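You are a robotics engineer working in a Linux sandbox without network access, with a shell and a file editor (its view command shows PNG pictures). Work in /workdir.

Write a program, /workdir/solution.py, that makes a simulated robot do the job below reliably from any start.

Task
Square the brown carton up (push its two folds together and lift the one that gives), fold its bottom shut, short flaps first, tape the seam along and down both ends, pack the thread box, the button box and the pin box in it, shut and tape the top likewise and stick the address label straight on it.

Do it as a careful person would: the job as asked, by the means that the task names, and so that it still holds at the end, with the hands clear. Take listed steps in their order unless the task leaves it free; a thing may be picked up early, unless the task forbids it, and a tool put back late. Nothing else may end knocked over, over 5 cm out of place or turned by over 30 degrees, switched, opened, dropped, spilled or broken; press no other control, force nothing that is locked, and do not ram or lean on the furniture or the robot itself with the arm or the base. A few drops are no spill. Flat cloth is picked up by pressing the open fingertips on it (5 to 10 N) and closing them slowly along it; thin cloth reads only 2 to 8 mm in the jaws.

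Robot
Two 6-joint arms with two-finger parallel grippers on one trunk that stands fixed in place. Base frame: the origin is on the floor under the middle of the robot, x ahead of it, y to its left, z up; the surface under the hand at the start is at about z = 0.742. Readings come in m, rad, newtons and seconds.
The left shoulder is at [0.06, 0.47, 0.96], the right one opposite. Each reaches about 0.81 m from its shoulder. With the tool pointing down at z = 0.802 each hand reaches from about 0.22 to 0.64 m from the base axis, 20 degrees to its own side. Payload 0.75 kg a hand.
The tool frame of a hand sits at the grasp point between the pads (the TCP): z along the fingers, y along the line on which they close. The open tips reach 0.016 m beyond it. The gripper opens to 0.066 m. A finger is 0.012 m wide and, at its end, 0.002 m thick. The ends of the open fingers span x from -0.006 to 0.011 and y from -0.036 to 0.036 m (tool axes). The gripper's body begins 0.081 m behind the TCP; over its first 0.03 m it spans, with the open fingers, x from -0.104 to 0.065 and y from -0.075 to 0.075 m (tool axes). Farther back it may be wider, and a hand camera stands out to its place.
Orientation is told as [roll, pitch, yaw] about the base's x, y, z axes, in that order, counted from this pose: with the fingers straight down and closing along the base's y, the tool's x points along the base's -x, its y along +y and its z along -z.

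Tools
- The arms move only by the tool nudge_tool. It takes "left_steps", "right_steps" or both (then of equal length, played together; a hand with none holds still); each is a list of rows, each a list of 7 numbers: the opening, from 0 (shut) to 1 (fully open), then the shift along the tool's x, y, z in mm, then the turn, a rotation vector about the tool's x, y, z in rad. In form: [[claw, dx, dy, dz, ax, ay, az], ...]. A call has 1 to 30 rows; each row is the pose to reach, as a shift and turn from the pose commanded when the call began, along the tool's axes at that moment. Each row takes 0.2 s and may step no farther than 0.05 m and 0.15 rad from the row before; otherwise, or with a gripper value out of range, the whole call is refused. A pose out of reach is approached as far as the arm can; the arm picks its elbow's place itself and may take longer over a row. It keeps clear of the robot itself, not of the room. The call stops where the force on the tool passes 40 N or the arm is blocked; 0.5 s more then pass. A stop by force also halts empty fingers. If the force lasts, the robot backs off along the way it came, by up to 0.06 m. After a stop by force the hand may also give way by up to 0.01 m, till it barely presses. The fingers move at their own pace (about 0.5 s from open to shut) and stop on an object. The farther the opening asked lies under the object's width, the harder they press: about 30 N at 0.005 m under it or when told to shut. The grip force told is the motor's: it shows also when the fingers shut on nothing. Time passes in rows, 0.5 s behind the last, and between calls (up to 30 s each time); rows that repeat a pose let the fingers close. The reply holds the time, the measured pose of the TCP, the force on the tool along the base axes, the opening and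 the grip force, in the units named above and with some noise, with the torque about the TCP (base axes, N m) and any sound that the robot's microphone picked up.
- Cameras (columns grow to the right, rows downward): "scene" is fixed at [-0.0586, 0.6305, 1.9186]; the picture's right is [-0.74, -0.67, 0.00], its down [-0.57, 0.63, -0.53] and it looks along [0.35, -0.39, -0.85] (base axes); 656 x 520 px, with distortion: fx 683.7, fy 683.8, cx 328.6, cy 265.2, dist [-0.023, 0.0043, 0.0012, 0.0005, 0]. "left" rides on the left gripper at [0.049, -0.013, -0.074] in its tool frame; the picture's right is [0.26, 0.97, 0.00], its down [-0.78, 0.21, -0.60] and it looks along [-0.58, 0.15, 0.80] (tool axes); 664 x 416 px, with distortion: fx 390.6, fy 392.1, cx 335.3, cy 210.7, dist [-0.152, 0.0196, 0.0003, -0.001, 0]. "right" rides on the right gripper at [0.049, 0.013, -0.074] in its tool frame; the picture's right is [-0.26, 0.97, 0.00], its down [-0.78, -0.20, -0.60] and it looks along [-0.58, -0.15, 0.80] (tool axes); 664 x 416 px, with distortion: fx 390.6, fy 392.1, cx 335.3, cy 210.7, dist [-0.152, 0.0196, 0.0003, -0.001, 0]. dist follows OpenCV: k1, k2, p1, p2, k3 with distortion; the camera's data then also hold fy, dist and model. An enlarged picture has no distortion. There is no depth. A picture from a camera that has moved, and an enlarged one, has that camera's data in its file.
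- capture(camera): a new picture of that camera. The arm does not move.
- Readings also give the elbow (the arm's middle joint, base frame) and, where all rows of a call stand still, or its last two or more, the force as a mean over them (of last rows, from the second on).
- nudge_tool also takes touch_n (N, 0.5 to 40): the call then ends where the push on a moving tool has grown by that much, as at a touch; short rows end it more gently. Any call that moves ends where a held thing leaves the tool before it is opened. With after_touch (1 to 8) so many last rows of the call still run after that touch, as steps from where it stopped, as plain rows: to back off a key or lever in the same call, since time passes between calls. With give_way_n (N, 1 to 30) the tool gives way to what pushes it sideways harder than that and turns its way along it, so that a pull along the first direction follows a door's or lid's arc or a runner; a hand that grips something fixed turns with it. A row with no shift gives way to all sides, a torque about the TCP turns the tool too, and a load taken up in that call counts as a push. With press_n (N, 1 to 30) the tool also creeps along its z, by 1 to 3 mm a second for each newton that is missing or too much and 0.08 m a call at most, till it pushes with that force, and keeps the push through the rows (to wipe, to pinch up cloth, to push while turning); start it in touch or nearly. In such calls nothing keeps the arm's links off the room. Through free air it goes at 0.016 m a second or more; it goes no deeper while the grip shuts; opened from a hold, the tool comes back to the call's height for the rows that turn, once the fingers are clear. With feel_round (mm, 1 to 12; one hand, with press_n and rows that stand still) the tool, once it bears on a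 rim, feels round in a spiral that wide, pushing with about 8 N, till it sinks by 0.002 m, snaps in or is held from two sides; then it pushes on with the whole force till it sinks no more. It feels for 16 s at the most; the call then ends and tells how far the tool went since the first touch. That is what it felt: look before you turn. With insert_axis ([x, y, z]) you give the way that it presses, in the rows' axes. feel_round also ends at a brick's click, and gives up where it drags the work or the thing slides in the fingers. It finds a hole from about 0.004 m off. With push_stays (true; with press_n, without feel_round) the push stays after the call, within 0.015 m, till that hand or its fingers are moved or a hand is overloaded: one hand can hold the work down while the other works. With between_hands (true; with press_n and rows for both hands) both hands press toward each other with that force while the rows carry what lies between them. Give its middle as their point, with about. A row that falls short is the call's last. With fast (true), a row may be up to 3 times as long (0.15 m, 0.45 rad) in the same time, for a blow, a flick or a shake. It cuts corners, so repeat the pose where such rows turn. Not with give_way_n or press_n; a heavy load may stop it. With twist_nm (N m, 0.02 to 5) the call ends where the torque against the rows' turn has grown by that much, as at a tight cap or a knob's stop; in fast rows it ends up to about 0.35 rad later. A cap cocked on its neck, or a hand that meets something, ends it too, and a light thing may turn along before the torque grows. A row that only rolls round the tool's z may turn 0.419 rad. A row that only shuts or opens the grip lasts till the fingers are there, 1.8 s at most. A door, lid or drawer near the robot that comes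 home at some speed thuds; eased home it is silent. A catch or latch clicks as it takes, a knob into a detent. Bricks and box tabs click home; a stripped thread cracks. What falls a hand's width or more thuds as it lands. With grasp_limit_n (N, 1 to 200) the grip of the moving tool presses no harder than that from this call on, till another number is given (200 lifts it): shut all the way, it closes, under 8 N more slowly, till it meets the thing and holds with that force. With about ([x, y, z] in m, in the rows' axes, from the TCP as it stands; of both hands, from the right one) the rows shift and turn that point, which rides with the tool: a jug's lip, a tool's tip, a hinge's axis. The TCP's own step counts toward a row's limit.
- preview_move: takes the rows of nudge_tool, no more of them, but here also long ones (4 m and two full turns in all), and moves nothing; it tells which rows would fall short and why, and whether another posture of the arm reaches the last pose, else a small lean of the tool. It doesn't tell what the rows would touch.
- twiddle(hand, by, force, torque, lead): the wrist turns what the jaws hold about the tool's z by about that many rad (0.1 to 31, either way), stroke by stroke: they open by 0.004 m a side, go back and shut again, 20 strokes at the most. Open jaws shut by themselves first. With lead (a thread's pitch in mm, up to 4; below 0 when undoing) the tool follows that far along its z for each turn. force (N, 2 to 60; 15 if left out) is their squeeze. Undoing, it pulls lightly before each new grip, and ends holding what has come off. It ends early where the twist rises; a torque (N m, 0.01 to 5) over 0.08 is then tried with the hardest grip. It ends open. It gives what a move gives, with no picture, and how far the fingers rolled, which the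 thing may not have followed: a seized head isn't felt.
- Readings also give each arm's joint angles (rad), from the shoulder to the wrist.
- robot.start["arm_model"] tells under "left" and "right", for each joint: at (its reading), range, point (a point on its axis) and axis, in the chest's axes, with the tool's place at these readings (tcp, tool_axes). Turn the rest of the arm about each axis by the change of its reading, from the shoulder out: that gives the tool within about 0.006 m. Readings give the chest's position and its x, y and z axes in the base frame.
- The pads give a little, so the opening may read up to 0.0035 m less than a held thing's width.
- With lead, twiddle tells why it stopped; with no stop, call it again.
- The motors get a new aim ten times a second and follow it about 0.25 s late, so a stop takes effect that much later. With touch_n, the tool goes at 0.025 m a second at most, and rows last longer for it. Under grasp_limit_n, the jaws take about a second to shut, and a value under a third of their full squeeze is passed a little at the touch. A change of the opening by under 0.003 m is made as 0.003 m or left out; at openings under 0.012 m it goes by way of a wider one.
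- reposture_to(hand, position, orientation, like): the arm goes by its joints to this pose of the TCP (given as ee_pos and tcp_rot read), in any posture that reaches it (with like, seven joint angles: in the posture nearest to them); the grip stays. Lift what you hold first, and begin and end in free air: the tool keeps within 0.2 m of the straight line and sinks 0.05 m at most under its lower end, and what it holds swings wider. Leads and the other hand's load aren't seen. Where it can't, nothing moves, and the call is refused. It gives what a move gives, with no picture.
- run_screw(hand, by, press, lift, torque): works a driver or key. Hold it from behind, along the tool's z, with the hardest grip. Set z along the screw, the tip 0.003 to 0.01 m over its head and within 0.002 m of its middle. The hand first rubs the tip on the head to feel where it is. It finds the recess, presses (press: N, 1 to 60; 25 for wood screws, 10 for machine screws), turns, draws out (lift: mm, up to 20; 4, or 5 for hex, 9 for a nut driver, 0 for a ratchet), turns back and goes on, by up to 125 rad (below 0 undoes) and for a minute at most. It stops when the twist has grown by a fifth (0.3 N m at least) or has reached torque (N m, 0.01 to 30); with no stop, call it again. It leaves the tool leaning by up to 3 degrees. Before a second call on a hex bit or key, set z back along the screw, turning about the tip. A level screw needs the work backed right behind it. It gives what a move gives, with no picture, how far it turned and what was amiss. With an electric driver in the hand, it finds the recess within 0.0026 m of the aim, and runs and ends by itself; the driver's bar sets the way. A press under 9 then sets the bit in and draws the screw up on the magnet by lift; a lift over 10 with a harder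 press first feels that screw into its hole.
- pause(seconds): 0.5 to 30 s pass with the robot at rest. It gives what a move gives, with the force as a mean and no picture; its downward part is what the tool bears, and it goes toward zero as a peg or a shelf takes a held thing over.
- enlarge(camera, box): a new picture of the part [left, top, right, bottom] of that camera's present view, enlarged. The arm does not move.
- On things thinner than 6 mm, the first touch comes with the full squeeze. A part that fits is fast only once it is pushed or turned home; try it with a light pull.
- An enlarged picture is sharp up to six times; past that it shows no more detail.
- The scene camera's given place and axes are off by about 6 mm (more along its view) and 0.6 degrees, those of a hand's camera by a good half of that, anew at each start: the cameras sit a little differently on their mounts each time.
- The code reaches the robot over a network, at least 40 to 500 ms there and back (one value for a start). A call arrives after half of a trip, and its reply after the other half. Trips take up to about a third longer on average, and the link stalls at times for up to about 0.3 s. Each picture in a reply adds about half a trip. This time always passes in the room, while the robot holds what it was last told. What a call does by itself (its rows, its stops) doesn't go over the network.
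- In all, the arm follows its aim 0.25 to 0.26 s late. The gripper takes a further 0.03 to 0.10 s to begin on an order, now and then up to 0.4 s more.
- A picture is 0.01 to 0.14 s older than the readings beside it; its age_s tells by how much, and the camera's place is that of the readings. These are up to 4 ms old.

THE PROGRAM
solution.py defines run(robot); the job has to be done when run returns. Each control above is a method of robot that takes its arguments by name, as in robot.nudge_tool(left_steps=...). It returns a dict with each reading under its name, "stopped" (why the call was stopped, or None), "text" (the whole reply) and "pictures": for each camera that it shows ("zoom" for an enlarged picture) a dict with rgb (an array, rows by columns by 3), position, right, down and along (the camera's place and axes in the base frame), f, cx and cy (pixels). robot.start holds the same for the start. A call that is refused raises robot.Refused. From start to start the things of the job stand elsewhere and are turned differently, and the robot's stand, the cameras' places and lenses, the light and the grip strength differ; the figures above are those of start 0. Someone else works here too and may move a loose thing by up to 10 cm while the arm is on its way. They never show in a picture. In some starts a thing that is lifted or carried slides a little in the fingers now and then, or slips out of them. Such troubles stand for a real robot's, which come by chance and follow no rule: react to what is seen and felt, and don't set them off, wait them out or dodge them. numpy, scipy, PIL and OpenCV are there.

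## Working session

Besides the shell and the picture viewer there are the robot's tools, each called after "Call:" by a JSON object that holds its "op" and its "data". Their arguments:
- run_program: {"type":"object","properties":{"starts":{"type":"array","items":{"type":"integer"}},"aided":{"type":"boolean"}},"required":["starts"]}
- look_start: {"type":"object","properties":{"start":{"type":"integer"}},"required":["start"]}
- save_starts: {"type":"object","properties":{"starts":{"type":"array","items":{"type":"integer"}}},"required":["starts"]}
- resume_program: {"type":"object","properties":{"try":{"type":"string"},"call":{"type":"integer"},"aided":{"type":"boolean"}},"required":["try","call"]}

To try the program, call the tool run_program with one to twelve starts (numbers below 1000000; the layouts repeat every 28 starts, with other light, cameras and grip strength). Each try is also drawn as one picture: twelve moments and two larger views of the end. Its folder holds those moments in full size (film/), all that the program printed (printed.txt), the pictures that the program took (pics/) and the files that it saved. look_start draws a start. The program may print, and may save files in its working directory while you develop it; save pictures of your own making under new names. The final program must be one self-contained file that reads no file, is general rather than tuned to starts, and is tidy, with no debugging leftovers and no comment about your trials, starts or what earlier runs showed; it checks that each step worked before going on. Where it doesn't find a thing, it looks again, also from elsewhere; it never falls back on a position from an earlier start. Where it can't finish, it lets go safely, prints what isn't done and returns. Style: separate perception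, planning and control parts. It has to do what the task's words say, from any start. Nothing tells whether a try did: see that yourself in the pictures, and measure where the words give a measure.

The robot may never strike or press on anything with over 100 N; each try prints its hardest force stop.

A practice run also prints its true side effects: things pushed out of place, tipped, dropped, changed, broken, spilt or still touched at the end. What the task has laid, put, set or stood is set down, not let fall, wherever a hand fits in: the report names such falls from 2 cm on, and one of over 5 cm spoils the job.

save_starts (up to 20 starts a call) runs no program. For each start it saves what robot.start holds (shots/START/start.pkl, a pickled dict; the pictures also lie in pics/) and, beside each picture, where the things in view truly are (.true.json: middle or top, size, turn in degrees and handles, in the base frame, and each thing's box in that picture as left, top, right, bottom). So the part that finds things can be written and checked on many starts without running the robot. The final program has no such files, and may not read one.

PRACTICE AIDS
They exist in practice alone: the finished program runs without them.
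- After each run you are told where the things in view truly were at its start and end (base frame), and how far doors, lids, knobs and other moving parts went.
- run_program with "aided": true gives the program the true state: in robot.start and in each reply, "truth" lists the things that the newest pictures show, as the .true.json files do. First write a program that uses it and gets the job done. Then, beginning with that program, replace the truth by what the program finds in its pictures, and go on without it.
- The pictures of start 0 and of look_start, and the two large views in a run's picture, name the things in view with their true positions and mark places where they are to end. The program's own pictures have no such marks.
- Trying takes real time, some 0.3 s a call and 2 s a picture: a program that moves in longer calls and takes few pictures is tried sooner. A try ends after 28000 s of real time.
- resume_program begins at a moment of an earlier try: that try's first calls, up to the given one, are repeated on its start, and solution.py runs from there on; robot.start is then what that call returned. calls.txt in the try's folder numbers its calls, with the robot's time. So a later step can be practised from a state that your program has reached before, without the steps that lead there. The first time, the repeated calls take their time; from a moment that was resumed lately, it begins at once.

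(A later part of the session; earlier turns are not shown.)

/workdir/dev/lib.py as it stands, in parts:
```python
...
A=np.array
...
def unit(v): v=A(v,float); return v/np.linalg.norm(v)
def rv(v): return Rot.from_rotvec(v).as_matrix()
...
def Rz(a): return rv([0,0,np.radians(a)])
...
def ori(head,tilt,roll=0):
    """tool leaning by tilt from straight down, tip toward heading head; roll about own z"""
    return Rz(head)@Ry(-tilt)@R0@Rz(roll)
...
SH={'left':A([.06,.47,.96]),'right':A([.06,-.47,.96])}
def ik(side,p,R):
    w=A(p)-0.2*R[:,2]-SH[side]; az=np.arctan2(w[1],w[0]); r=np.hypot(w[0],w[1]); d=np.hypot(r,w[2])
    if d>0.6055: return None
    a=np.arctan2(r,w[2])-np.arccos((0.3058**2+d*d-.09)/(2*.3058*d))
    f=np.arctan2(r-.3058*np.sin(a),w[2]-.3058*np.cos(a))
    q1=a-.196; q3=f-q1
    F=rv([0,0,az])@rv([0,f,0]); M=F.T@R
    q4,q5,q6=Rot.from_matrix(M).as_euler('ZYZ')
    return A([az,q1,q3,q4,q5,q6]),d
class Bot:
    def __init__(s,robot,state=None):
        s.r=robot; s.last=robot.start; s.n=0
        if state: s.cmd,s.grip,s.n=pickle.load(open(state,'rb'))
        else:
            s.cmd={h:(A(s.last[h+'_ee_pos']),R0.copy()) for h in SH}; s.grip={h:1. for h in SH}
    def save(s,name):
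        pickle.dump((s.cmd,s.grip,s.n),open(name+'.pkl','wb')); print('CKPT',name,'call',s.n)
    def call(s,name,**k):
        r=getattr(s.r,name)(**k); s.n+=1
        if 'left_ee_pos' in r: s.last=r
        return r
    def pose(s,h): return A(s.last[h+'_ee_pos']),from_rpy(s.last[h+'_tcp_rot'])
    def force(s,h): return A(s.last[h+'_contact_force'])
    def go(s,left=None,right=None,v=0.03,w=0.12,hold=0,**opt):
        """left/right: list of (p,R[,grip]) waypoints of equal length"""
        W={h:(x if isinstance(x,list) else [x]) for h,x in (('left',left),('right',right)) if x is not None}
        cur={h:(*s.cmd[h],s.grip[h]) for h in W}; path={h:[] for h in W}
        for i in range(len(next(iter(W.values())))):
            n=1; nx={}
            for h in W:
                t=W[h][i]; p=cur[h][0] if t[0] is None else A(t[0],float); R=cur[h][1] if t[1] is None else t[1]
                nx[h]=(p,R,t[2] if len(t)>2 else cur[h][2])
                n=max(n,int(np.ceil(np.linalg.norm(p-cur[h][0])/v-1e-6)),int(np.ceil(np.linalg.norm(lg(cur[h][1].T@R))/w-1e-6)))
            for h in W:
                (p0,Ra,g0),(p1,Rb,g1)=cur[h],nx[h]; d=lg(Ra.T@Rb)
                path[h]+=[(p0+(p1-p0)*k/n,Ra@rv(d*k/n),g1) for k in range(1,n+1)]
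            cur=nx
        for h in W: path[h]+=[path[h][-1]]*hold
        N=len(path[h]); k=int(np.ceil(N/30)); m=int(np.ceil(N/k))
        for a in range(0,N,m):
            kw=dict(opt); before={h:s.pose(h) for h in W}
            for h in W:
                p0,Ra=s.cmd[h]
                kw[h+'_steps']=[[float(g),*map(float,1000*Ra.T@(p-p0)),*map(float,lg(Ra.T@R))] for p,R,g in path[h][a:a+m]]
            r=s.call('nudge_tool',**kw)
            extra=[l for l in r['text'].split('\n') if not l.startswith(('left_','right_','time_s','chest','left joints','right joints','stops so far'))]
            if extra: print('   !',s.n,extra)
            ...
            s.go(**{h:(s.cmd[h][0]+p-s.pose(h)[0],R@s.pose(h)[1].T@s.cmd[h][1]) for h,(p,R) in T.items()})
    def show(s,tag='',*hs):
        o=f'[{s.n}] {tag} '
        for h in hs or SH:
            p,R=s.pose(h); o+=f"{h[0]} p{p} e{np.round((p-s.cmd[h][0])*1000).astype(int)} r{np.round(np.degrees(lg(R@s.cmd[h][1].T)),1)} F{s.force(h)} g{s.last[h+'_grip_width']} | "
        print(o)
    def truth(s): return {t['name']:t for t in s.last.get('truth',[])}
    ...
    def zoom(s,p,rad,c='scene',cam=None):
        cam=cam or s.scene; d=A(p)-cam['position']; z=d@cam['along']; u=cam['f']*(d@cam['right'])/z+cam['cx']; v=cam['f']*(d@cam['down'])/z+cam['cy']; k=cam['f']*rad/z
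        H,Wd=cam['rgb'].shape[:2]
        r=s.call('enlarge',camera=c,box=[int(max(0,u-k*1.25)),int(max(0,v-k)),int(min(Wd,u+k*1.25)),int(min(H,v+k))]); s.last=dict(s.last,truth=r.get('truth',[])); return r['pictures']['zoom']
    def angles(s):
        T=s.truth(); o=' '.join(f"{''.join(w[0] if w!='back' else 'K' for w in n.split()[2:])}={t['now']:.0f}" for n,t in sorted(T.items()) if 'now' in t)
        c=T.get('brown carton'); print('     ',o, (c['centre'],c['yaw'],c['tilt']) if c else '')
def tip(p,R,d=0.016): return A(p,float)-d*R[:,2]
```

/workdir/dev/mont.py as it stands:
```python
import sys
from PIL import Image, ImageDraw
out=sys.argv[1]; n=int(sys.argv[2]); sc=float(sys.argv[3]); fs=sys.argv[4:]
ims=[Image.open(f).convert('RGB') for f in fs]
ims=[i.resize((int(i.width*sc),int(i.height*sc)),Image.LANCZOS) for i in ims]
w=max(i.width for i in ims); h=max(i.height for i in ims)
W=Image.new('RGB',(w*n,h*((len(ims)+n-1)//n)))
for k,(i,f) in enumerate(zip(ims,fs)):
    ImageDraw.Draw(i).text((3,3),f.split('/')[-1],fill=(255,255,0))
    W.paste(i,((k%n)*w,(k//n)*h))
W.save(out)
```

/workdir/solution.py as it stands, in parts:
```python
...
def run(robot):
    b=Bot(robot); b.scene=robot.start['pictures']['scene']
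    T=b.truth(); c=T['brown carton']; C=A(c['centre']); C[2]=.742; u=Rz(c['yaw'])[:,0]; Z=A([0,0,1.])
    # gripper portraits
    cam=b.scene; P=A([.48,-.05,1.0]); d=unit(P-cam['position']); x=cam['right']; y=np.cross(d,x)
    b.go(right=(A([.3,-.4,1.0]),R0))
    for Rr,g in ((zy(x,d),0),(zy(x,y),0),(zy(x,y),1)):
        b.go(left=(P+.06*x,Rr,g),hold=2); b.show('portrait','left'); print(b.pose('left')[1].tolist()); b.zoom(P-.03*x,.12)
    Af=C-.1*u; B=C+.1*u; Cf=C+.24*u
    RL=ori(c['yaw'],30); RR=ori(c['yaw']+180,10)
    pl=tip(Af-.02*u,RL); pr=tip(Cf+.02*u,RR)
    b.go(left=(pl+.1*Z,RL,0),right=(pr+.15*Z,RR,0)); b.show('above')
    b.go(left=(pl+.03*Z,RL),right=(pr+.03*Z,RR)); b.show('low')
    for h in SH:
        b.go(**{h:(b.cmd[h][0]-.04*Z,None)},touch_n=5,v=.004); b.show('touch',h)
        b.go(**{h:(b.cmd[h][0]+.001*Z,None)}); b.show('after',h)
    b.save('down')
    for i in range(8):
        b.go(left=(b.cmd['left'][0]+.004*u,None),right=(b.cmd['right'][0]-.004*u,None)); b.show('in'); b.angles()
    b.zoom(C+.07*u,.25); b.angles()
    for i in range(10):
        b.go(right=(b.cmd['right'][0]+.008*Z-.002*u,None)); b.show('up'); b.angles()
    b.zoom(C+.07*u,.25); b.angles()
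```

View /workdir/view/a.png

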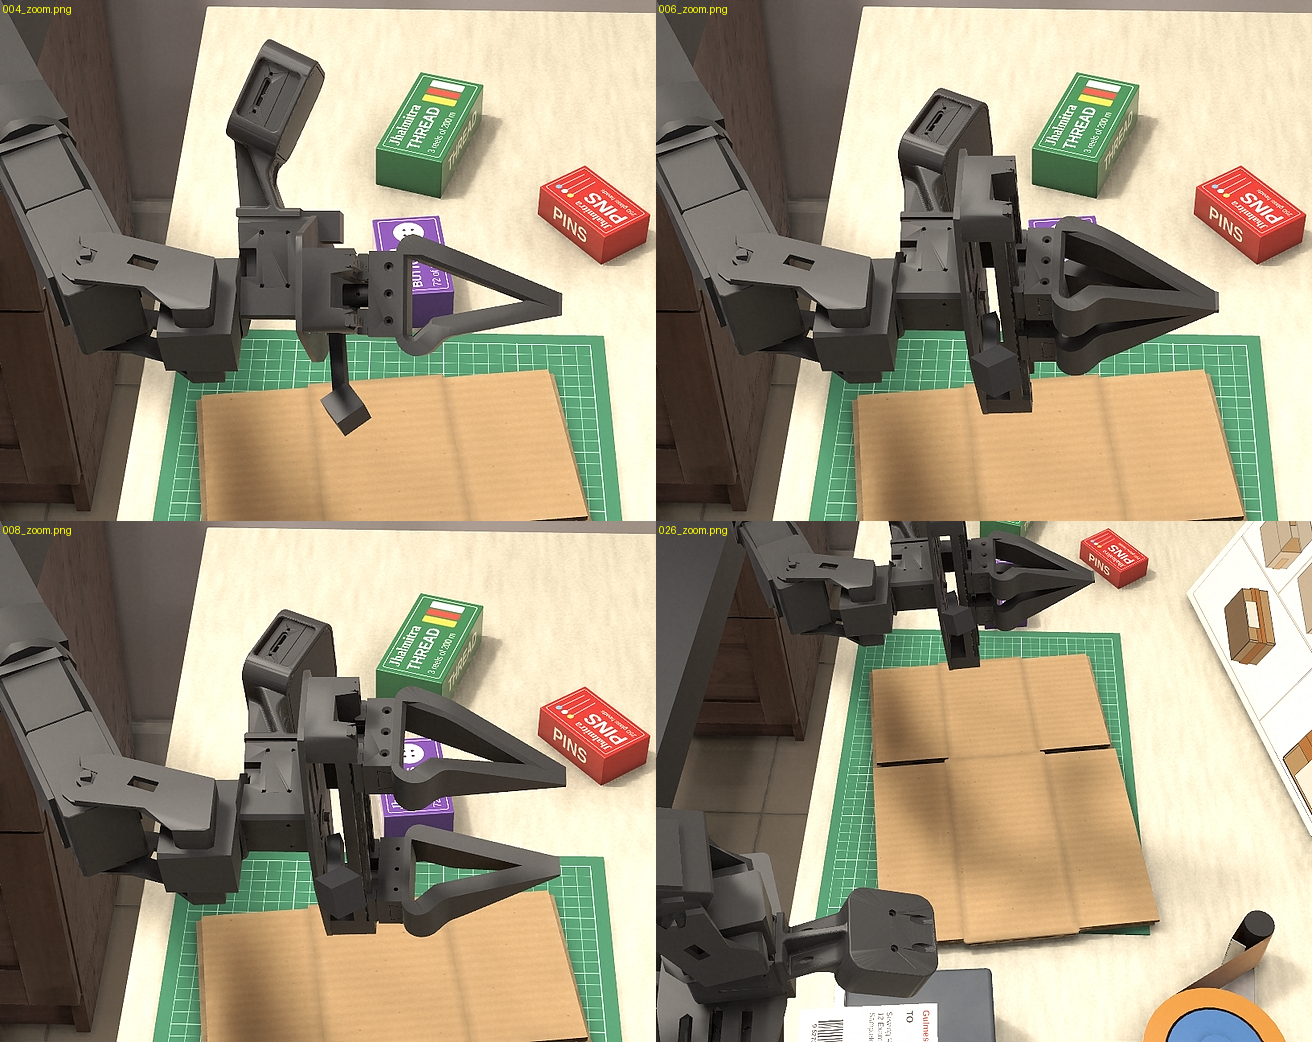

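```bash
cd /workdir && python3 - <<'E'
s=open('dev/lib.py').read()
a=s.index("def ik(side"); b=s.index("class Bot")
s=s[:a]+'''LO=A([-3.05,-1.815,.035,-3.05,-1.83,-3.05]); HI=A([3.05,1.2217,3.1,3.05,2.199,3.05])
def ik(side,p,R,near=None):
    """joints (right-arm signs) nearest to near"""
    w=A(p)-0.2*R[:,2]-SH[side]; az=np.arctan2(w[1],w[0]); r=np.hypot(w[0],w[1]); d=np.hypot(r,w[2])
    if d>0.6055: return None
    a=np.arctan2(r,w[2])-np.arccos((0.3058**2+d*d-.09)/(2*.3058*d))
    f=np.arctan2(r-.3058*np.sin(a),w[2]-.3058*np.cos(a))
    q1=a-.196; q3=f-q1
    M=(rv([0,0,az])@rv([0,f,0])).T@R
    e=A([np.arctan2(M[1,2],M[0,2]),np.arccos(np.clip(M[2,2],-1,1)),np.arctan2(M[2,1],-M[2,0])])
    n=A([0,1,0.]) if near is None else near[3:]
    c=[n+(x-n+np.pi)%(2*np.pi)-np.pi for x in (e,A([e[0]+np.pi,-e[1],e[2]+np.pi]))]
    return np.r_[az,q1,q3,min(c,key=lambda x:np.abs(x-n).sum())]
LOG=open('log.txt','a',buffering=1)
def log(*a): print(*a,file=LOG)
'''+s[b:]
a=s.index("class Bot")
s=s[:a]+s[a:].replace("print(","log(")
s=s.replace("""        N=len(path[h]); k=""","""        for h in W:
            q=s.q(h)
            for i,(p,R,g) in enumerate(path[h]):
                q2=ik(h,p,R,q)
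                if q2 is None or (q2<LO).any() or (q2>HI).any(): raise RuntimeError(f'{h} unreachable row {i}/{len(path[h])} {p} {q2}')
                if np.abs(q2-q).max()>.6: log('   fast joint',h,i,q,q2)
                q=q2
        N=len(path[h]); k=""")
s=s.replace("    def force(s,h)","""    def q(s,h): return A(s.last[h+'_joint angles'])[[0,1,3,4,5,6]]*(A([-1,1,1,-1,1,-1]) if h=='left' else 1)
    def force(s,h)""")
open('dev/lib.py','w').write(s)
s=open('solution.py').read()
a=s.index("    # gripper portraits"); b=s.index("    Af=C")
open('solution.py','w').write(s[:a]+s[b:])
E
cat > dev/L <<'E'
#!/bin/bash
R=$(ls -d /workdir/runs/* | tail -1); echo $R; cut -c1-${1:-260} $R/log.txt
E
cat > dev/V <<'E'
#!/bin/bash
# V cols scale [glob-suffix] : montage of last run's pictures
R=$(ls -d /workdir/runs/* | tail -1); python3 /workdir/dev/mont.py /workdir/view/a.png $1 $2 $(ls $R/pics/*.png | grep -v '/000_' | grep -E "${3:-.}" | tail -${4:-12})
E
chmod +x dev/L dev/V
```

```text
(no output)
```

Call:
{"op": "run_program", "data": {"starts": [4], "aided": true}}

```text
start 4: the program ran to its end; ended at 28 s after 26 calls; force stops 0; side effects: pc carton back is still touched; pc carton left is still touched; picture: runs/006_start4/film.png
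truly, at the start (base frame, m): brown carton middle [0.466, 0.036, 0.744], turned -82.0 degrees; thread box middle [0.488, 0.397, 0.757], turned 72.0 degrees; brown carton inside top [0.424, 0.031, 0.815], turned -82.0 degrees; button box middle [0.475, 0.237, 0.756], turned 97.0 degrees; pin box middle [0.607, 0.308, 0.753], turned 127.0 degrees; address label middle [0.385, -0.329, 0.815], turned -86.0 degrees; brown carton back bottom flap middle [0.401, -0.113, 0.753], turned to 0.0 degrees (shut 90.0, open 0.0); brown carton front bottom flap middle [0.383, 0.025, 0.744], turned to 0.0 degrees (shut 90.0, open 0.0); brown carton left bottom flap middle [0.383, 0.056, 0.75], turned to 0.0 degrees (shut 90.0, open 0.0); brown carton right bottom flap middle [0.409, -0.143, 0.746], turned to -0.0 degrees (shut 90.0, open 0.0); brown carton back wall middle [0.484, -0.102, 0.753], turned to 178.0 degrees (shut 90.0, open 0.0); brown carton left wall middle [0.462, 0.066, 0.75], turned to 2.0 degrees (shut 90.0, open 0.0); brown carton right wall middle [0.488, -0.132, 0.746], turned to 2.0 degrees (shut 90.0, open 0.0); brown carton back top flap middle [0.568, -0.091, 0.753], turned to 0.0 degrees (shut 90.0, open 0.0); brown carton left top flap middle [0.541, 0.077, 0.75], turned to 0.0 degrees (shut 90.0, open 0.0); brown carton front top flap middle [0.549, 0.047, 0.744], turned to 0.0 degrees (shut 90.0, open 0.0)
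truly, at the end (base frame, m): brown carton middle [0.472, 0.037, 0.762], turned -82.0 degrees; thread box middle [0.488, 0.397, 0.757], turned 72.0 degrees; brown carton inside top [0.429, 0.045, 0.833], turned -82.0 degrees; button box middle [0.475, 0.237, 0.756], turned 97.0 degrees; pin box middle [0.607, 0.308, 0.753], turned 127.0 degrees; address label middle [0.385, -0.329, 0.815], turned -86.0 degrees; brown carton left wall middle [0.468, 0.068, 0.763], turned to 2.0 degrees (shut 90.0, open 0.0); brown carton right wall middle [0.495, -0.128, 0.796], turned to 2.0 degrees (shut 90.0, open 0.0); brown carton left bottom flap middle [0.389, 0.057, 0.763], turned to 0.0 degrees (shut 90.0, open 0.0); brown carton back wall middle [0.491, -0.097, 0.797], turned to 178.0 degrees (shut 90.0, open 0.0); brown carton right top flap middle [0.574, -0.117, 0.796], turned to -0.0 degrees (shut 90.0, open 0.0); brown carton right bottom flap middle [0.416, -0.139, 0.796], turned to -0.0 degrees (shut 90.0, open 0.0); brown carton left top flap middle [0.547, 0.079, 0.763], turned to 0.0 degrees (shut 90.0, open 0.0); brown carton front bottom flap middle [0.389, 0.026, 0.762], turned to 0.0 degrees (shut 90.0, open 0.0); brown carton back top flap middle [0.574, -0.086, 0.797], turned to 0.0 degrees (shut 90.0, open 0.0); brown carton back bottom flap middle [0.408, -0.109, 0.797], turned to 0.0 degrees (shut 90.0, open 0.0)
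truly, parts that move: brown carton back bottom flap turns from 90 (shut) to 0 (open) degrees: 0 at the start, 0 to 0 on the way, 0 at the end; brown carton front bottom flap turns from 90 (shut) to 0 (open) degrees: 0 at the start, 0 to 0 on the way, 0 at the end; brown carton left bottom flap turns from 90 (shut) to 0 (open) degrees: 0 at the start, 0 to 0 on the way, 0 at the end; brown carton right bottom flap turns from 90 (shut) to 0 (open) degrees: -0 at the start, -0 to -0 on the way, -0 at the end; brown carton back wall turns from 90 (shut) to 0 (open) degrees: 178 at the start, 178 to 178 on the way, 178 at the end; brown carton left wall turns from 90 (shut) to 0 (open) degrees: 2 at the start, 2 to 2 on the way, 2 at the end; brown carton right wall turns from 90 (shut) to 0 (open) degrees: 2 at the start, 2 to 2 on the way, 2 at the end; brown carton back top flap turns from 90 (shut) to 0 (open) degrees: 0 at the start, 0 to 0 on the way, 0 at the end
```

```bash
cd /workdir && dev/L; dev/V 2 1
```

```text
/workdir/runs/006_start4
[1] above l p[0.4458 0.1672 0.8549] e[-2  4 -1] r[0.9 0.7 0.2] F[-8.4  5.9  1.6] g0.0 | r p[ 0.5015 -0.2248  0.9117] e[-1 -1  4] r[-0.5  0.6  0.1] F[-10.8  -4.6  -1.8] g0.0 | 
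[2] low l p[0.4488 0.1628 0.7905] e[1 0 5] r[ 0.4  0.2 -0.4] F[ 2.8 -1.2  3.9] g0.0 | r p[ 0.5018 -0.224   0.7955] e[-1  0  8] r[-0.2  0.3  0.4] F[1.5 0.9 3.6] g0.0 | 
   ! 3 ["stopped in row 8 (left hand): the force on the tool changed by as much as was asked; the commanded pose now lies on the row's line, as far along as the tool got"]
[3] touch l p[0.4474 0.1636 0.7656] e[0 0 0] r[0. 0. 0.] F[ 0.9 -1.1  0.3] g0.0 | 
[4] after l p[0.4474 0.1636 0.7656] e[ 0  0 -1] r[0. 0. 0.] F[ 7.2 -4.7 -2.7] g0.0 | 
[5] touch r p[ 0.5039 -0.2233  0.7606] e[ 1  1 13] r[-0.2 -0.1  0.5] F[ 0.4 -0.3  4.4] g0.0 | 
[6] after r p[ 0.5038 -0.2233  0.7604] e[ 1  1 12] r[-0.2 -0.1  0.5] F[-2.7 -1.3  3.1] g0.0 | 
CKPT down call 6
[7] in l p[0.447  0.1639 0.7656] e[-1  4 -1] r[0.  0.1 0.3] F[-3.6  3.6  1.6] g0.0 | r p[ 0.5026 -0.221   0.7603] e[ 1 -1 12] r[-0.2 -0.1  0.6] F[-5.3 -3.3  3.3] g0.0 | 
      Ktf=0 Kw=178 fbf=0 lbf=0 ltf=0 lw=2 rbf=-0 rtf=-0 rw=2 ([0.466, 0.036, 0.744], -82.0, 0)
[8] in l p[0.4462 0.1584 0.7673] e[-2  3  1] r[ 0.2 -0.   0.1] F[-8.   4.7  1.5] g0.0 | r p[ 0.5009 -0.218   0.7587] e[-1 -2 10] r[-0.2  0.1  0.6] F[-9.8 -6.4  3.2] g0.0 | 
      Ktf=0 Kw=178 fbf=0 lbf=0 ltf=0 lw=2 rbf=-0 rtf=-0 rw=2 ([0.466, 0.036, 0.744], -82.0, 0)
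[9] in l p[0.4479 0.1548 0.7688] e[-1  3  2] r[ 0.1 -0.1  0.1] F[-9.7  5.3  3. ] g0.0 | r p[ 0.5008 -0.2141  0.7595] e[ 0 -2 11] r[-0.1 -0.   0.6] F[-9.6 -5.5  2.8] g0.0 | 
      Ktf=0 Kw=178 fbf=0 lbf=0 ltf=0 lw=2 rbf=-0 rtf=-0 rw=2 ([0.466, 0.036, 0.744], -82.0, 0)
[10] in l p[0.4482 0.1511 0.7679] e[-1  3  1] r[0.1 0.2 0.3] F[-9.9  5.6  3.6] g0.0 | r p[ 0.4994 -0.2096  0.7581] e[-1 -1  9] r[-0.1  0.1  0.5] F[-10.6  -5.    2.6] g0.0 | 
      Kbf=0 Ktf=0 Kw=178 fbf=0 lbf=0 ltf=0 lw=2 rbf=-0 rtf=-0 rw=2 ([0.466, 0.036, 0.744], -82.0, 0)
[11] in l p[0.4487 0.1474 0.7677] e[-1  4  1] r[0.2 0.1 0.4] F[-8.8  4.6  4.1] g0.0 | r p[ 0.4997 -0.2073  0.7588] e[ 0 -3 10] r[-0.1 -0.   0.3] F[-10.6  -6.3   2.4] g0.0 | 
      Kbf=0 Ktf=0 Kw=178 fbf=0 lbf=0 ltf=0 lw=2 rbf=-0 rtf=-0 rw=2 ([0.466, 0.037, 0.744], -82.0, 0)
[12] in l p[0.4513 0.1457 0.7682] e[1 6 2] r[0.3 0.1 0.5] F[-10.4   8.3   5. ] g0.0 | r p[ 0.5014 -0.2069  0.7579] e[ 2 -6  9] r[-0.3  0.1 -0. ] F[-10.7  -7.1   2.8] g0.0 | 
      Kbf=0 Ktf=0 Kw=178 fbf=0 lbf=0 ltf=0 lw=2 rbf=-0 rtf=-0 rw=2 ([0.467, 0.037, 0.744], -82.0, 0)
[13] in l p[0.4538 0.1444 0.7686] e[3 9 2] r[0.3 0.2 0.9] F[-12.8   9.8   7.4] g0.0 | r p[ 0.5029 -0.2069  0.7578] e[  4 -10   9] r[-0.4 -0.1 -0.3] F[-11.7 -10.1   3.6] g0.0 | 
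      Kbf=0 Ktf=0 Kw=178 fbf=0 lbf=0 ltf=0 lw=2 rbf=-0 rtf=-0 rw=2 ([0.468, 0.037, 0.744], -82.0, 0)
[14] in l p[0.4563 0.1429 0.7692] e[ 4 11  3] r[0.3 0.2 1.2] F[-13.1  12.    9.7] g0.0 | r p[ 0.5053 -0.2076  0.7577] e[  7 -15   9] r[-0.6 -0.1 -0.7] F[-11.3 -10.    3.9] g0.0 | 
      Kbf=0 Ktf=0 Kw=178 fbf=0 lbf=0 ltf=0 lw=2 rbf=-0 rtf=-0 rw=2 ([0.471, 0.037, 0.744], -82.0, 0)
      Kbf=0 Ktf=0 Kw=178 fbf=0 lbf=0 ltf=0 lw=2 rbf=-0 rtf=-0 rw=2 ([0.471, 0.037, 0.744], -82.0, 0)
[16] up l p[0.4567 0.1426 0.7693] e[ 5 11  3] r[0.3 0.1 1.3] F[-12.2  11.5   8.7] g0.0 | r p[ 0.5042 -0.2084  0.759 ] e[  6 -18   2] r[-0.9  0.6 -1.1] F[-2.9 -6.7 -1.3] g0.0 | 
      Kbf=0 Ktf=0 Kw=178 fbf=0 lbf=0 ltf=0 lw=2 rbf=-0 rtf=-0 rw=2 ([0.471, 0.036, 0.744], -83.0, 0)
[17] up l p[0.4568 0.1423 0.7692] e[ 5 10  3] r[0.3 0.1 1.1] F[-9.   9.4  7. ] g0.0 | r p[ 0.5018 -0.2089  0.7596] e[  4 -20  -5] r[-1.3  1.3 -1.2] F[-0.6 -4.8 -6.3] g0.0 | 
      Kbf=0 Ktf=0 Kw=178 fbf=0 lbf=0 ltf=0 lw=2 rbf=-0 rtf=-0 rw=2 ([0.47, 0.036, 0.744], -83.0, 0)
[18] up l p[0.4569 0.1423 0.7692] e[ 5 10  3] r[0.3 0.1 1.1] F[-9.3 11.   7.5] g0.0 | r p[ 0.5012 -0.2089  0.7636] e[  4 -22  -9] r[-1.6  1.7 -1.3] F[ 3.6 -4.3 -8. ] g0.0 | 
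      Kbf=0 Ktf=0 Kw=178 fbf=0 lbf=0 ltf=0 lw=2 rbf=-0 rtf=-0 rw=2 ([0.47, 0.036, 0.745], -83.0, 1)
[19] up l p[0.457  0.1423 0.7692] e[ 5 10  3] r[0.3 0.1 1.2] F[-9.1 10.3  7.8] g0.0 | r p[ 0.5025 -0.2084  0.7718] e[  5 -24  -9] r[-1.6  1.7 -1.5] F[ 3.5 -4.5 -8. ] g0.0 | 
      Kbf=0 Ktf=0 Kw=178 fbf=0 lbf=0 ltf=0 lw=2 rbf=-0 rtf=-0 rw=2 ([0.47, 0.036, 0.748], -83.0, 2)
[20] up l p[0.4571 0.1423 0.7692] e[ 5 10  3] r[0.3 0.1 1.2] F[-8.6 10.6  8.4] g0.0 | r p[ 0.5032 -0.2077  0.7789] e[  6 -25 -10] r[-1.6  1.7 -1.6] F[ 2.9 -5.3 -7.3] g0.0 | 
      Kbf=0 Ktf=0 Kw=178 fbf=0 lbf=0 ltf=0 lw=2 rbf=-0 rtf=-0 rw=2 ([0.471, 0.036, 0.75], -83.0, 4)
[21] up l p[0.4572 0.1424 0.7691] e[ 5 10  3] r[0.2 0.1 1.2] F[-8.6 10.3  8.5] g0.0 | r p[ 0.5038 -0.207   0.7868] e[  7 -26 -10] r[-1.7  1.7 -1.8] F[ 3.5 -5.5 -7.3] g0.0 | 
      Kbf=0 Ktf=0 Kw=178 fbf=0 lbf=0 ltf=0 lw=2 rbf=-0 rtf=-0 rw=2 ([0.471, 0.036, 0.752], -83.0, 5)
[22] up l p[0.4573 0.1425 0.7692] e[ 5 11  3] r[0.2 0.1 1.2] F[-8.  10.6  8.5] g0.0 | r p[ 0.5046 -0.206   0.7953] e[  8 -27  -9] r[-1.7  1.6 -2. ] F[ 3.2 -6.8 -6.6] g0.0 | 
      Kbf=0 Ktf=0 Kw=178 fbf=0 lbf=0 ltf=0 lw=2 rbf=-0 rtf=-0 rw=2 ([0.471, 0.036, 0.755], -83.0, 6)
[23] up l p[0.4576 0.1427 0.7694] e[ 6 11  3] r[0.2 0.1 1.2] F[-8.3  9.9  8.4] g0.0 | r p[ 0.505  -0.2047  0.8041] e[  9 -28  -9] r[-1.7  1.4 -2.1] F[ 3.2 -6.8 -6.7] g0.0 | 
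      Kbf=0 Ktf=0 Kw=178 fbf=0 lbf=0 ltf=0 lw=2 rbf=-0 rtf=-0 rw=2 ([0.471, 0.036, 0.757], -83.0, 8)
[24] up l p[0.4577 0.1427 0.7694] e[ 6 11  3] r[0.2 0.1 1.3] F[-7.3  9.4  7.7] g0.0 | r p[ 0.5057 -0.2031  0.8121] e[ 10 -28  -9] r[-1.8  1.4 -2.2] F[ 4.  -6.3 -6.4] g0.0 | 
      Kbf=0 Ktf=0 Kw=178 fbf=0 lbf=0 ltf=0 lw=2 rbf=-0 rtf=-0 rw=2 ([0.472, 0.037, 0.76], -82.0, 9)
[25] up l p[0.4579 0.1428 0.7694] e[ 6 11  3] r[0.2 0.1 1.3] F[-6.3  9.5  7.3] g0.0 | r p[ 0.5067 -0.2012  0.8205] e[ 11 -28  -8] r[-1.8  1.4 -2.2] F[ 3.9 -7.4 -6.5] g0.0 | 
      Kbf=0 Ktf=0 Kw=178 fbf=0 lbf=0 ltf=0 lw=2 rbf=-0 rtf=-0 rw=2 ([0.472, 0.037, 0.762], -82.0, 11)
      Kbf=0 Ktf=0 Kw=178 fbf=0 lbf=0 ltf=0 lw=2 rbf=-0 rtf=-0 rw=2 ([0.472, 0.037, 0.762], -82.0, 11)
```

```bash
cd /workdir && cat > solution.py <<'E'
import sys; sys.path.insert(0,'/workdir/dev')
from lib import *
def run(robot):
    b=Bot(robot); b.scene=robot.start['pictures']['scene']
    T=b.truth(); c=T['brown carton']; C=A(c['centre']); C[2]=.742; u=Rz(c['yaw'])[:,0]; Z=A([0,0,1.])
    Af=C-.1*u; B=C+.1*u; Cf=C+.24*u
    RL=ori(c['yaw'],22); RR=ori(c['yaw']+180,18)
    pl=tip(Af-.02*u,RL); pr=tip(Cf+.02*u,RR)
    b.go(left=(pl+.1*Z,RL,.8),right=(pr+.15*Z,RR,.8))
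    b.go(left=(pl+.03*Z,RL),right=(pr+.03*Z,RR))
    for h in SH:
        b.go(**{h:(b.cmd[h][0]-.06*Z,None)},touch_n=5,v=.004); b.show('touch',h)
    b.go(left=(b.cmd['left'][0]-.003*Z+.016*u,None),right=(b.cmd['right'][0]-.016*u-.003*Z,None)); b.show('in')
    b.zoom(C+.07*u,.25)
    b.save('down')
    for i in range(12):
        b.go(left=(b.cmd['left'][0]+.004*u,None),right=(b.cmd['right'][0]-.008*u+.001*Z,None),v=.004); b.show('in'); b.angles()
    b.zoom(C+.07*u,.25)
E
```

```text
(no output)
```

Call:
{"op": "run_program", "data": {"starts": [4], "aided": true}}

```text
start 4: the program ran to its end; ended at 26 s after 19 calls; force stops 0; side effects: pc carton left is still touched; picture: runs/007_start4/film.png
truly, at the start (base frame, m): brown carton middle [0.466, 0.036, 0.744], turned -82.0 degrees; thread box middle [0.488, 0.397, 0.757], turned 72.0 degrees; brown carton inside top [0.424, 0.031, 0.815], turned -82.0 degrees; button box middle [0.475, 0.237, 0.756], turned 97.0 degrees; pin box middle [0.607, 0.308, 0.753], turned 127.0 degrees; address label middle [0.385, -0.329, 0.815], turned -86.0 degrees; brown carton back bottom flap middle [0.401, -0.113, 0.753], turned to 0.0 degrees (shut 90.0, open 0.0); brown carton front bottom flap middle [0.383, 0.025, 0.744], turned to 0.0 degrees (shut 90.0, open 0.0); brown carton left bottom flap middle [0.383, 0.056, 0.75], turned to 0.0 degrees (shut 90.0, open 0.0); brown carton right bottom flap middle [0.409, -0.143, 0.746], turned to -0.0 degrees (shut 90.0, open 0.0); brown carton back wall middle [0.484, -0.102, 0.753], turned to 178.0 degrees (shut 90.0, open 0.0); brown carton left wall middle [0.462, 0.066, 0.75], turned to 2.0 degrees (shut 90.0, open 0.0); brown carton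 right wall middle [0.488, -0.132, 0.746], turned to 2.0 degrees (shut 90.0, open 0.0); brown carton back top flap middle [0.568, -0.091, 0.753], turned to 0.0 degrees (shut 90.0, open 0.0); brown carton left top flap middle [0.541, 0.077, 0.75], turned to 0.0 degrees (shut 90.0, open 0.0); brown carton front top flap middle [0.549, 0.047, 0.744], turned to 0.0 degrees (shut 90.0, open 0.0)
truly, at the end (base frame, m): brown carton middle [0.475, -0.005, 0.744], turned -80.0 degrees; thread box middle [0.488, 0.397, 0.757], turned 72.0 degrees; brown carton inside top [0.433, -0.012, 0.816], turned -80.0 degrees; button box middle [0.475, 0.237, 0.756], turned 97.0 degrees; pin box middle [0.607, 0.308, 0.753], turned 127.0 degrees; address label middle [0.385, -0.329, 0.815], turned -86.0 degrees; brown carton back wall middle [0.499, -0.143, 0.753], turned to 178.0 degrees (shut 90.0, open 0.0); brown carton left wall middle [0.47, 0.024, 0.75], turned to 2.0 degrees (shut 90.0, open 0.0); brown carton right wall middle [0.504, -0.173, 0.746], turned to 2.0 degrees (shut 90.0, open 0.0); brown carton back bottom flap middle [0.416, -0.157, 0.753], turned to 0.0 degrees (shut 90.0, open 0.0); brown carton back top flap middle [0.582, -0.129, 0.753], turned to 0.0 degrees (shut 90.0, open 0.0); brown carton left top flap middle [0.549, 0.038, 0.75], turned to 0.0 degrees (shut 90.0, open 0.0); brown carton left bottom flap middle [0.391, 0.011, 0.75], turned to 0.0 degrees (shut 90.0, open 0.0); brown carton right top flap middle [0.583, -0.159, 0.746], turned to -0.0 degrees (shut 90.0, open 0.0); brown carton front top flap middle [0.558, 0.009, 0.744], turned to 0.0 degrees (shut 90.0, open 0.0); brown carton front bottom flap middle [0.392, -0.02, 0.744], turned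 to 0.0 degrees (shut 90.0, open 0.0)
truly, parts that move: brown carton back bottom flap turns from 90 (shut) to 0 (open) degrees: 0 at the start, 0 to 0 on the way, 0 at the end; brown carton front bottom flap turns from 90 (shut) to 0 (open) degrees: 0 at the start, 0 to 0 on the way, 0 at the end; brown carton left bottom flap turns from 90 (shut) to 0 (open) degrees: 0 at the start, 0 to 0 on the way, 0 at the end; brown carton right bottom flap turns from 90 (shut) to 0 (open) degrees: -0 at the start, -0 to -0 on the way, -0 at the end; brown carton back wall turns from 90 (shut) to 0 (open) degrees: 178 at the start, 178 to 178 on the way, 178 at the end; brown carton left wall turns from 90 (shut) to 0 (open) degrees: 2 at the start, 2 to 2 on the way, 2 at the end; brown carton right wall turns from 90 (shut) to 0 (open) degrees: 2 at the start, 2 to 2 on the way, 2 at the end; brown carton back top flap turns from 90 (shut) to 0 (open) degrees: 0 at the start, 0 to 0 on the way, 0 at the end
```

```bash
cd /workdir && dev/L; dev/V 2 1
```

```text
/workdir/runs/007_start4
   ! 3 ["stopped in row 9 (left hand): the force on the tool changed by as much as was asked; the commanded pose now lies on the row's line, as far along as the tool got"]
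[3] touch l p[0.4483 0.1622 0.7641] e[0 0 0] r[0. 0. 0.] F[-2.7  0.3  0. ] g0.0528 | 
   ! 4 ["stopped in row 6 (right hand): the force on the tool changed by as much as was asked; the commanded pose now lies on the row's line, as far along as the tool got"]
[4] touch r p[ 0.5039 -0.2261  0.7861] e[0 0 0] r[0. 0. 0.] F[-1.8 -0.3 -0.8] g0.0531 | 
[5] in l p[0.4529 0.1516 0.7641] e[2 5 3] r[ 0.2 -0.2 -0. ] F[-9.2  6.7  3.4] g0.0531 | r p[ 0.4984 -0.2105  0.7871] e[-3  0  4] r[-0.   0.1  0.4] F[-9.  -3.8  4.2] g0.0531 | 
CKPT down call 6
[7] in l p[0.4555 0.1493 0.7641] e[4 7 3] r[ 0.2 -0.2 -0. ] F[-10.8   9.9   8.3] g0.0531 | r p[ 0.4977 -0.2048  0.7876] e[-3 -2  3] r[-0.   0.1  0.2] F[-8.4 -4.   2.9] g0.0531 | 
      Kbf=0 Ktf=0 Kw=178 fbf=0 lbf=0 ltf=0 lw=2 rbf=-0 rtf=-0 rw=2 ([0.466, 0.036, 0.744], -82.0, 0)
[8] in l p[0.4558 0.145  0.7643] e[4 7 3] r[ 0.2 -0.3  0.1] F[-9.   7.5  5.7] g0.0531 | r p[ 0.4975 -0.1973  0.7887] e[-2 -3  4] r[ 0.  -0.1  0.1] F[-9.9 -4.5  2.9] g0.0531 | 
      Kbf=0 Ktf=0 Kw=178 fbf=0 lbf=0 ltf=0 lw=2 rbf=-0 rtf=-0 rw=2 ([0.466, 0.034, 0.744], -82.0, 0)
[9] in l p[0.4551 0.14   0.7643] e[3 6 3] r[ 0.1 -0.4  0.1] F[-9.8  6.9  4.7] g0.0531 | r p[ 0.4974 -0.1888  0.7894] e[-1 -2  3] r[ 0.  -0.3  0. ] F[-8.8 -3.3  2.5] g0.0531 | 
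      Kbf=0 Ktf=0 Kw=178 fbf=0 lbf=0 ltf=0 lw=2 rbf=-0 rtf=-0 rw=2 ([0.466, 0.029, 0.744], -81.0, 0)
[10] in l p[0.456  0.1368 0.7644] e[3 6 3] r[ 0.1 -0.5  0.2] F[-10.1   8.8   6.4] g0.0531 | r p[ 0.4967 -0.1807  0.7902] e[-1 -2  3] r[ 0.1 -0.  -0.1] F[-9.6 -4.6  1.9] g0.0531 | 
      Kbf=0 Ktf=0 Kw=178 fbf=0 lbf=0 ltf=0 lw=2 rbf=-0 rtf=-0 rw=2 ([0.467, 0.026, 0.744], -81.0, 0)
[11] in l p[0.4567 0.1327 0.7643] e[3 6 3] r[ 0.2 -0.3  0.1] F[-8.5  7.4  6.4] g0.0531 | r p[ 0.4954 -0.1725  0.7918] e[-1 -2  4] r[ 0.1 -0.  -0. ] F[-10.6  -6.7   1.7] g0.0531 | 
      Kbf=0 Ktf=0 Kw=178 ftf=0 lbf=0 ltf=0 lw=2 rbf=-0 rtf=-0 rw=2 ([0.468, 0.022, 0.744], -81.0, 0)
[12] in l p[0.4575 0.1283 0.7644] e[4 6 3] r[ 0.2 -0.3  0.1] F[-10.1   8.7   4.4] g0.0531 | r p[ 0.4946 -0.165   0.7925] e[ 0 -2  3] r[0.1 0.  0. ] F[-10.3  -6.    2.8] g0.0531 | 
      Kbf=0 Ktf=0 Kw=178 ftf=0 lbf=0 ltf=0 lw=2 rbf=-0 rtf=-0 rw=2 ([0.469, 0.018, 0.744], -81.0, 0)
[13] in l p[0.458  0.1241 0.7642] e[4 5 3] r[ 0.1 -0.4  0.1] F[-10.9   9.2   4.5] g0.0531 | r p[ 0.4933 -0.1568  0.7934] e[-1 -2  3] r[ 0.1  0.  -0.1] F[-9.8 -6.7  2.5] g0.0531 | 
      Kbf=0 Ktf=0 Kw=178 ftf=0 lbf=0 ltf=0 lw=2 rbf=-0 rtf=-0 rw=2 ([0.47, 0.014, 0.744], -81.0, 0)
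[14] in l p[0.4583 0.1194 0.7647] e[3 5 4] r[ 0.1 -0.4  0.1] F[-10.8   9.4   4.9] g0.0531 | r p[ 0.4913 -0.1486  0.7935] e[-1 -2  2] r[0. 0. 0.] F[-11.   -6.1   1.9] g0.0531 | 
      Kbf=0 Ktf=0 Kw=178 ftf=0 lbf=0 ltf=0 lw=2 rbf=-0 rtf=-0 rw=2 ([0.471, 0.009, 0.744], -80.0, 0)
[15] in l p[0.4585 0.1162 0.7645] e[3 5 3] r[ 0.2 -0.3  0.1] F[-11.   10.8   6.6] g0.0531 | r p[ 0.4913 -0.1415  0.7951] e[ 0 -3  3] r[ 0.1 -0.  -0. ] F[-10.8  -7.4   2.3] g0.0531 | 
      Kbf=0 Ktf=0 Kw=178 ftf=0 lbf=0 ltf=0 lw=2 rbf=-0 rtf=-0 rw=2 ([0.471, 0.006, 0.744], -80.0, 0)
[16] in l p[0.46   0.1129 0.7645] e[4 6 3] r[ 0.2 -0.3  0.1] F[-9.5 10.5  6.9] g0.0531 | r p[ 0.49   -0.1333  0.7948] e[-1 -2  2] r[ 0.1 -0.  -0.1] F[-10.9  -6.5   1.5] g0.0531 | 
      Kbf=0 Ktf=0 Kw=178 ftf=0 lbf=0 ltf=0 lw=2 rbf=-0 rtf=-0 rw=2 ([0.473, 0.003, 0.744], -80.0, 0)
[17] in l p[0.461  0.1086 0.7647] e[4 6 4] r[ 0.2 -0.4  0.3] F[-10.4   9.2   6.4] g0.0531 | r p[ 0.4892 -0.1262  0.7968] e[ 0 -3  3] r[0. 0. 0.] F[-11.2  -7.    2.6] g0.0531 | 
      Kbf=0 Ktf=0 Kw=178 ftf=0 lbf=0 ltf=0 lw=2 rbf=-0 rtf=-0 rw=2 ([0.474, -0.001, 0.744], -80.0, 0)
[18] in l p[0.4619 0.1048 0.7645] e[5 6 3] r[ 0.2 -0.3  0.1] F[-11.8  10.6   5.6] g0.0531 | r p[ 0.4884 -0.1176  0.7983] e[ 0 -2  3] r[ 0.  -0.1 -0.1] F[-11.7  -8.4   2.2] g0.0531 | 
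      Kbf=0 Ktf=0 Kw=178 ftf=0 lbf=0 ltf=0 lw=2 rbf=-0 rtf=-0 rw=2 ([0.475, -0.005, 0.744], -80.0, 0)
```

```bash
cd /workdir && python3 - <<'E'
s=open('dev/lib.py').read()
s=s.replace("    def show(s,","""    def press(s,h,d,n=3,rows=12,**opt):
        R=s.cmd[h][1]; g=s.grip[h]
        r=s.call('nudge_tool',**{h+'_steps':[[g,0,0,0,0,0,0]]*rows},press_n=n,insert_axis=[float(x) for x in R.T@unit(d)],**opt)
        log('   !',s.n,s.last['time_s'],[l for l in r['text'].split('\\n') if not l.startswith(('left_','right_','time_s','chest','left joints','right joints','stops so far'))])
        p=s.cmd[h][0]; d=unit(d); s.cmd[h]=(p+d*(d@(s.pose(h)[0]-p)),R)
    def show(s,""")
open('dev/lib.py','w').write(s)
E
cat > solution.py <<'E'
import sys; sys.path.insert(0,'/workdir/dev')
from lib import *
def run(robot):
    b=Bot(robot); b.scene=robot.start['pictures']['scene']
    T=b.truth(); c=T['brown carton']; C=A(c['centre']); C[2]=.742; u=Rz(c['yaw'])[:,0]; Z=A([0,0,1.])
    Af=C-.1*u; B=C+.1*u; Cf=C+.24*u
    RL=ori(c['yaw'],22); RR=ori(c['yaw']+180,18)
    pl=tip(Af-.02*u,RL); pr=tip(Cf+.02*u,RR)
    b.go(left=(pl+.1*Z,RL,.8),right=(pr+.15*Z,RR,.8))
    b.go(left=(pl+.02*Z,RL),right=(pr+.02*Z,RR))
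    for h in SH:
        b.press(h,-Z); b.show('touch',h)
    b.go(left=(b.cmd['left'][0]-.003*Z+.016*u,None),right=(b.cmd['right'][0]-.016*u-.006*Z,None)); b.show('in')
    b.zoom(C+.07*u,.25)
    b.save('down')
    for i in range(10):
        b.go(left=(b.cmd['left'][0]+.006*u,None),right=(b.cmd['right'][0]-.01*u+.001*Z,None),v=.005); b.show('in'); b.angles()
    b.zoom(C+.07*u,.25)
E
```

```text
(no output)
```

Call:
{"op": "run_program", "data": {"starts": [4], "aided": true}}

```text
start 4: the program ran to its end; ended at 26 s after 17 calls; force stops 1, the hardest at 40 N; side effects: pc carton left is still touched; picture: runs/008_start4/film.png
truly, at the start (base frame, m): brown carton middle [0.466, 0.036, 0.744], turned -82.0 degrees; thread box middle [0.488, 0.397, 0.757], turned 72.0 degrees; brown carton inside top [0.424, 0.031, 0.815], turned -82.0 degrees; button box middle [0.475, 0.237, 0.756], turned 97.0 degrees; pin box middle [0.607, 0.308, 0.753], turned 127.0 degrees; address label middle [0.385, -0.329, 0.815], turned -86.0 degrees; brown carton back bottom flap middle [0.401, -0.113, 0.753], turned to 0.0 degrees (shut 90.0, open 0.0); brown carton front bottom flap middle [0.383, 0.025, 0.744], turned to 0.0 degrees (shut 90.0, open 0.0); brown carton left bottom flap middle [0.383, 0.056, 0.75], turned to 0.0 degrees (shut 90.0, open 0.0); brown carton right bottom flap middle [0.409, -0.143, 0.746], turned to -0.0 degrees (shut 90.0, open 0.0); brown carton back wall middle [0.484, -0.102, 0.753], turned to 178.0 degrees (shut 90.0, open 0.0); brown carton left wall middle [0.462, 0.066, 0.75], turned to 2.0 degrees (shut 90.0, open 0.0); brown carton right wall middle [0.488, -0.132, 0.746], turned to 2.0 degrees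 (shut 90.0, open 0.0); brown carton back top flap middle [0.568, -0.091, 0.753], turned to 0.0 degrees (shut 90.0, open 0.0); brown carton left top flap middle [0.541, 0.077, 0.75], turned to 0.0 degrees (shut 90.0, open 0.0); brown carton front top flap middle [0.549, 0.047, 0.744], turned to 0.0 degrees (shut 90.0, open 0.0)
truly, at the end (base frame, m): brown carton middle [0.47, -0.009, 0.744], turned -79.0 degrees; thread box middle [0.488, 0.397, 0.757], turned 72.0 degrees; brown carton inside top [0.428, -0.016, 0.815], turned -79.0 degrees; button box middle [0.475, 0.237, 0.756], turned 97.0 degrees; pin box middle [0.607, 0.308, 0.753], turned 127.0 degrees; address label middle [0.385, -0.329, 0.815], turned -86.0 degrees; brown carton back wall middle [0.496, -0.146, 0.753], turned to 178.0 degrees (shut 90.0, open 0.0); brown carton right wall middle [0.502, -0.176, 0.746], turned to 2.0 degrees (shut 90.0, open 0.0); brown carton left wall middle [0.464, 0.021, 0.75], turned to 2.0 degrees (shut 90.0, open 0.0); brown carton back bottom flap middle [0.414, -0.162, 0.753], turned to 0.0 degrees (shut 90.0, open 0.0); brown carton back top flap middle [0.578, -0.13, 0.753], turned to 0.0 degrees (shut 90.0, open 0.0); brown carton left top flap middle [0.542, 0.036, 0.75], turned to 0.0 degrees (shut 90.0, open 0.0); brown carton right top flap middle [0.58, -0.16, 0.746], turned to -0.0 degrees (shut 90.0, open 0.0); brown carton left bottom flap middle [0.385, 0.006, 0.75], turned to 0.0 degrees (shut 90.0, open 0.0); brown carton front top flap middle [0.552, 0.007, 0.744], turned to 0.0 degrees (shut 90.0, open 0.0); brown carton front bottom flap middle [0.387, -0.024, 0.744], turned to 0.0 degrees (shut 90.0, open 0.0)
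truly, parts that move: brown carton back bottom flap turns from 90 (shut) to 0 (open) degrees: 0 at the start, 0 to 0 on the way, 0 at the end; brown carton front bottom flap turns from 90 (shut) to 0 (open) degrees: 0 at the start, 0 to 0 on the way, 0 at the end; brown carton left bottom flap turns from 90 (shut) to 0 (open) degrees: 0 at the start, 0 to 0 on the way, 0 at the end; brown carton right bottom flap turns from 90 (shut) to 0 (open) degrees: -0 at the start, -0 to -0 on the way, -0 at the end; brown carton back wall turns from 90 (shut) to 0 (open) degrees: 178 at the start, 178 to 178 on the way, 178 at the end; brown carton left wall turns from 90 (shut) to 0 (open) degrees: 2 at the start, 2 to 2 on the way, 2 at the end; brown carton right wall turns from 90 (shut) to 0 (open) degrees: 2 at the start, 2 to 2 on the way, 2 at the end; brown carton back top flap turns from 90 (shut) to 0 (open) degrees: 0 at the start, 0 to 0 on the way, 0 at the end
```

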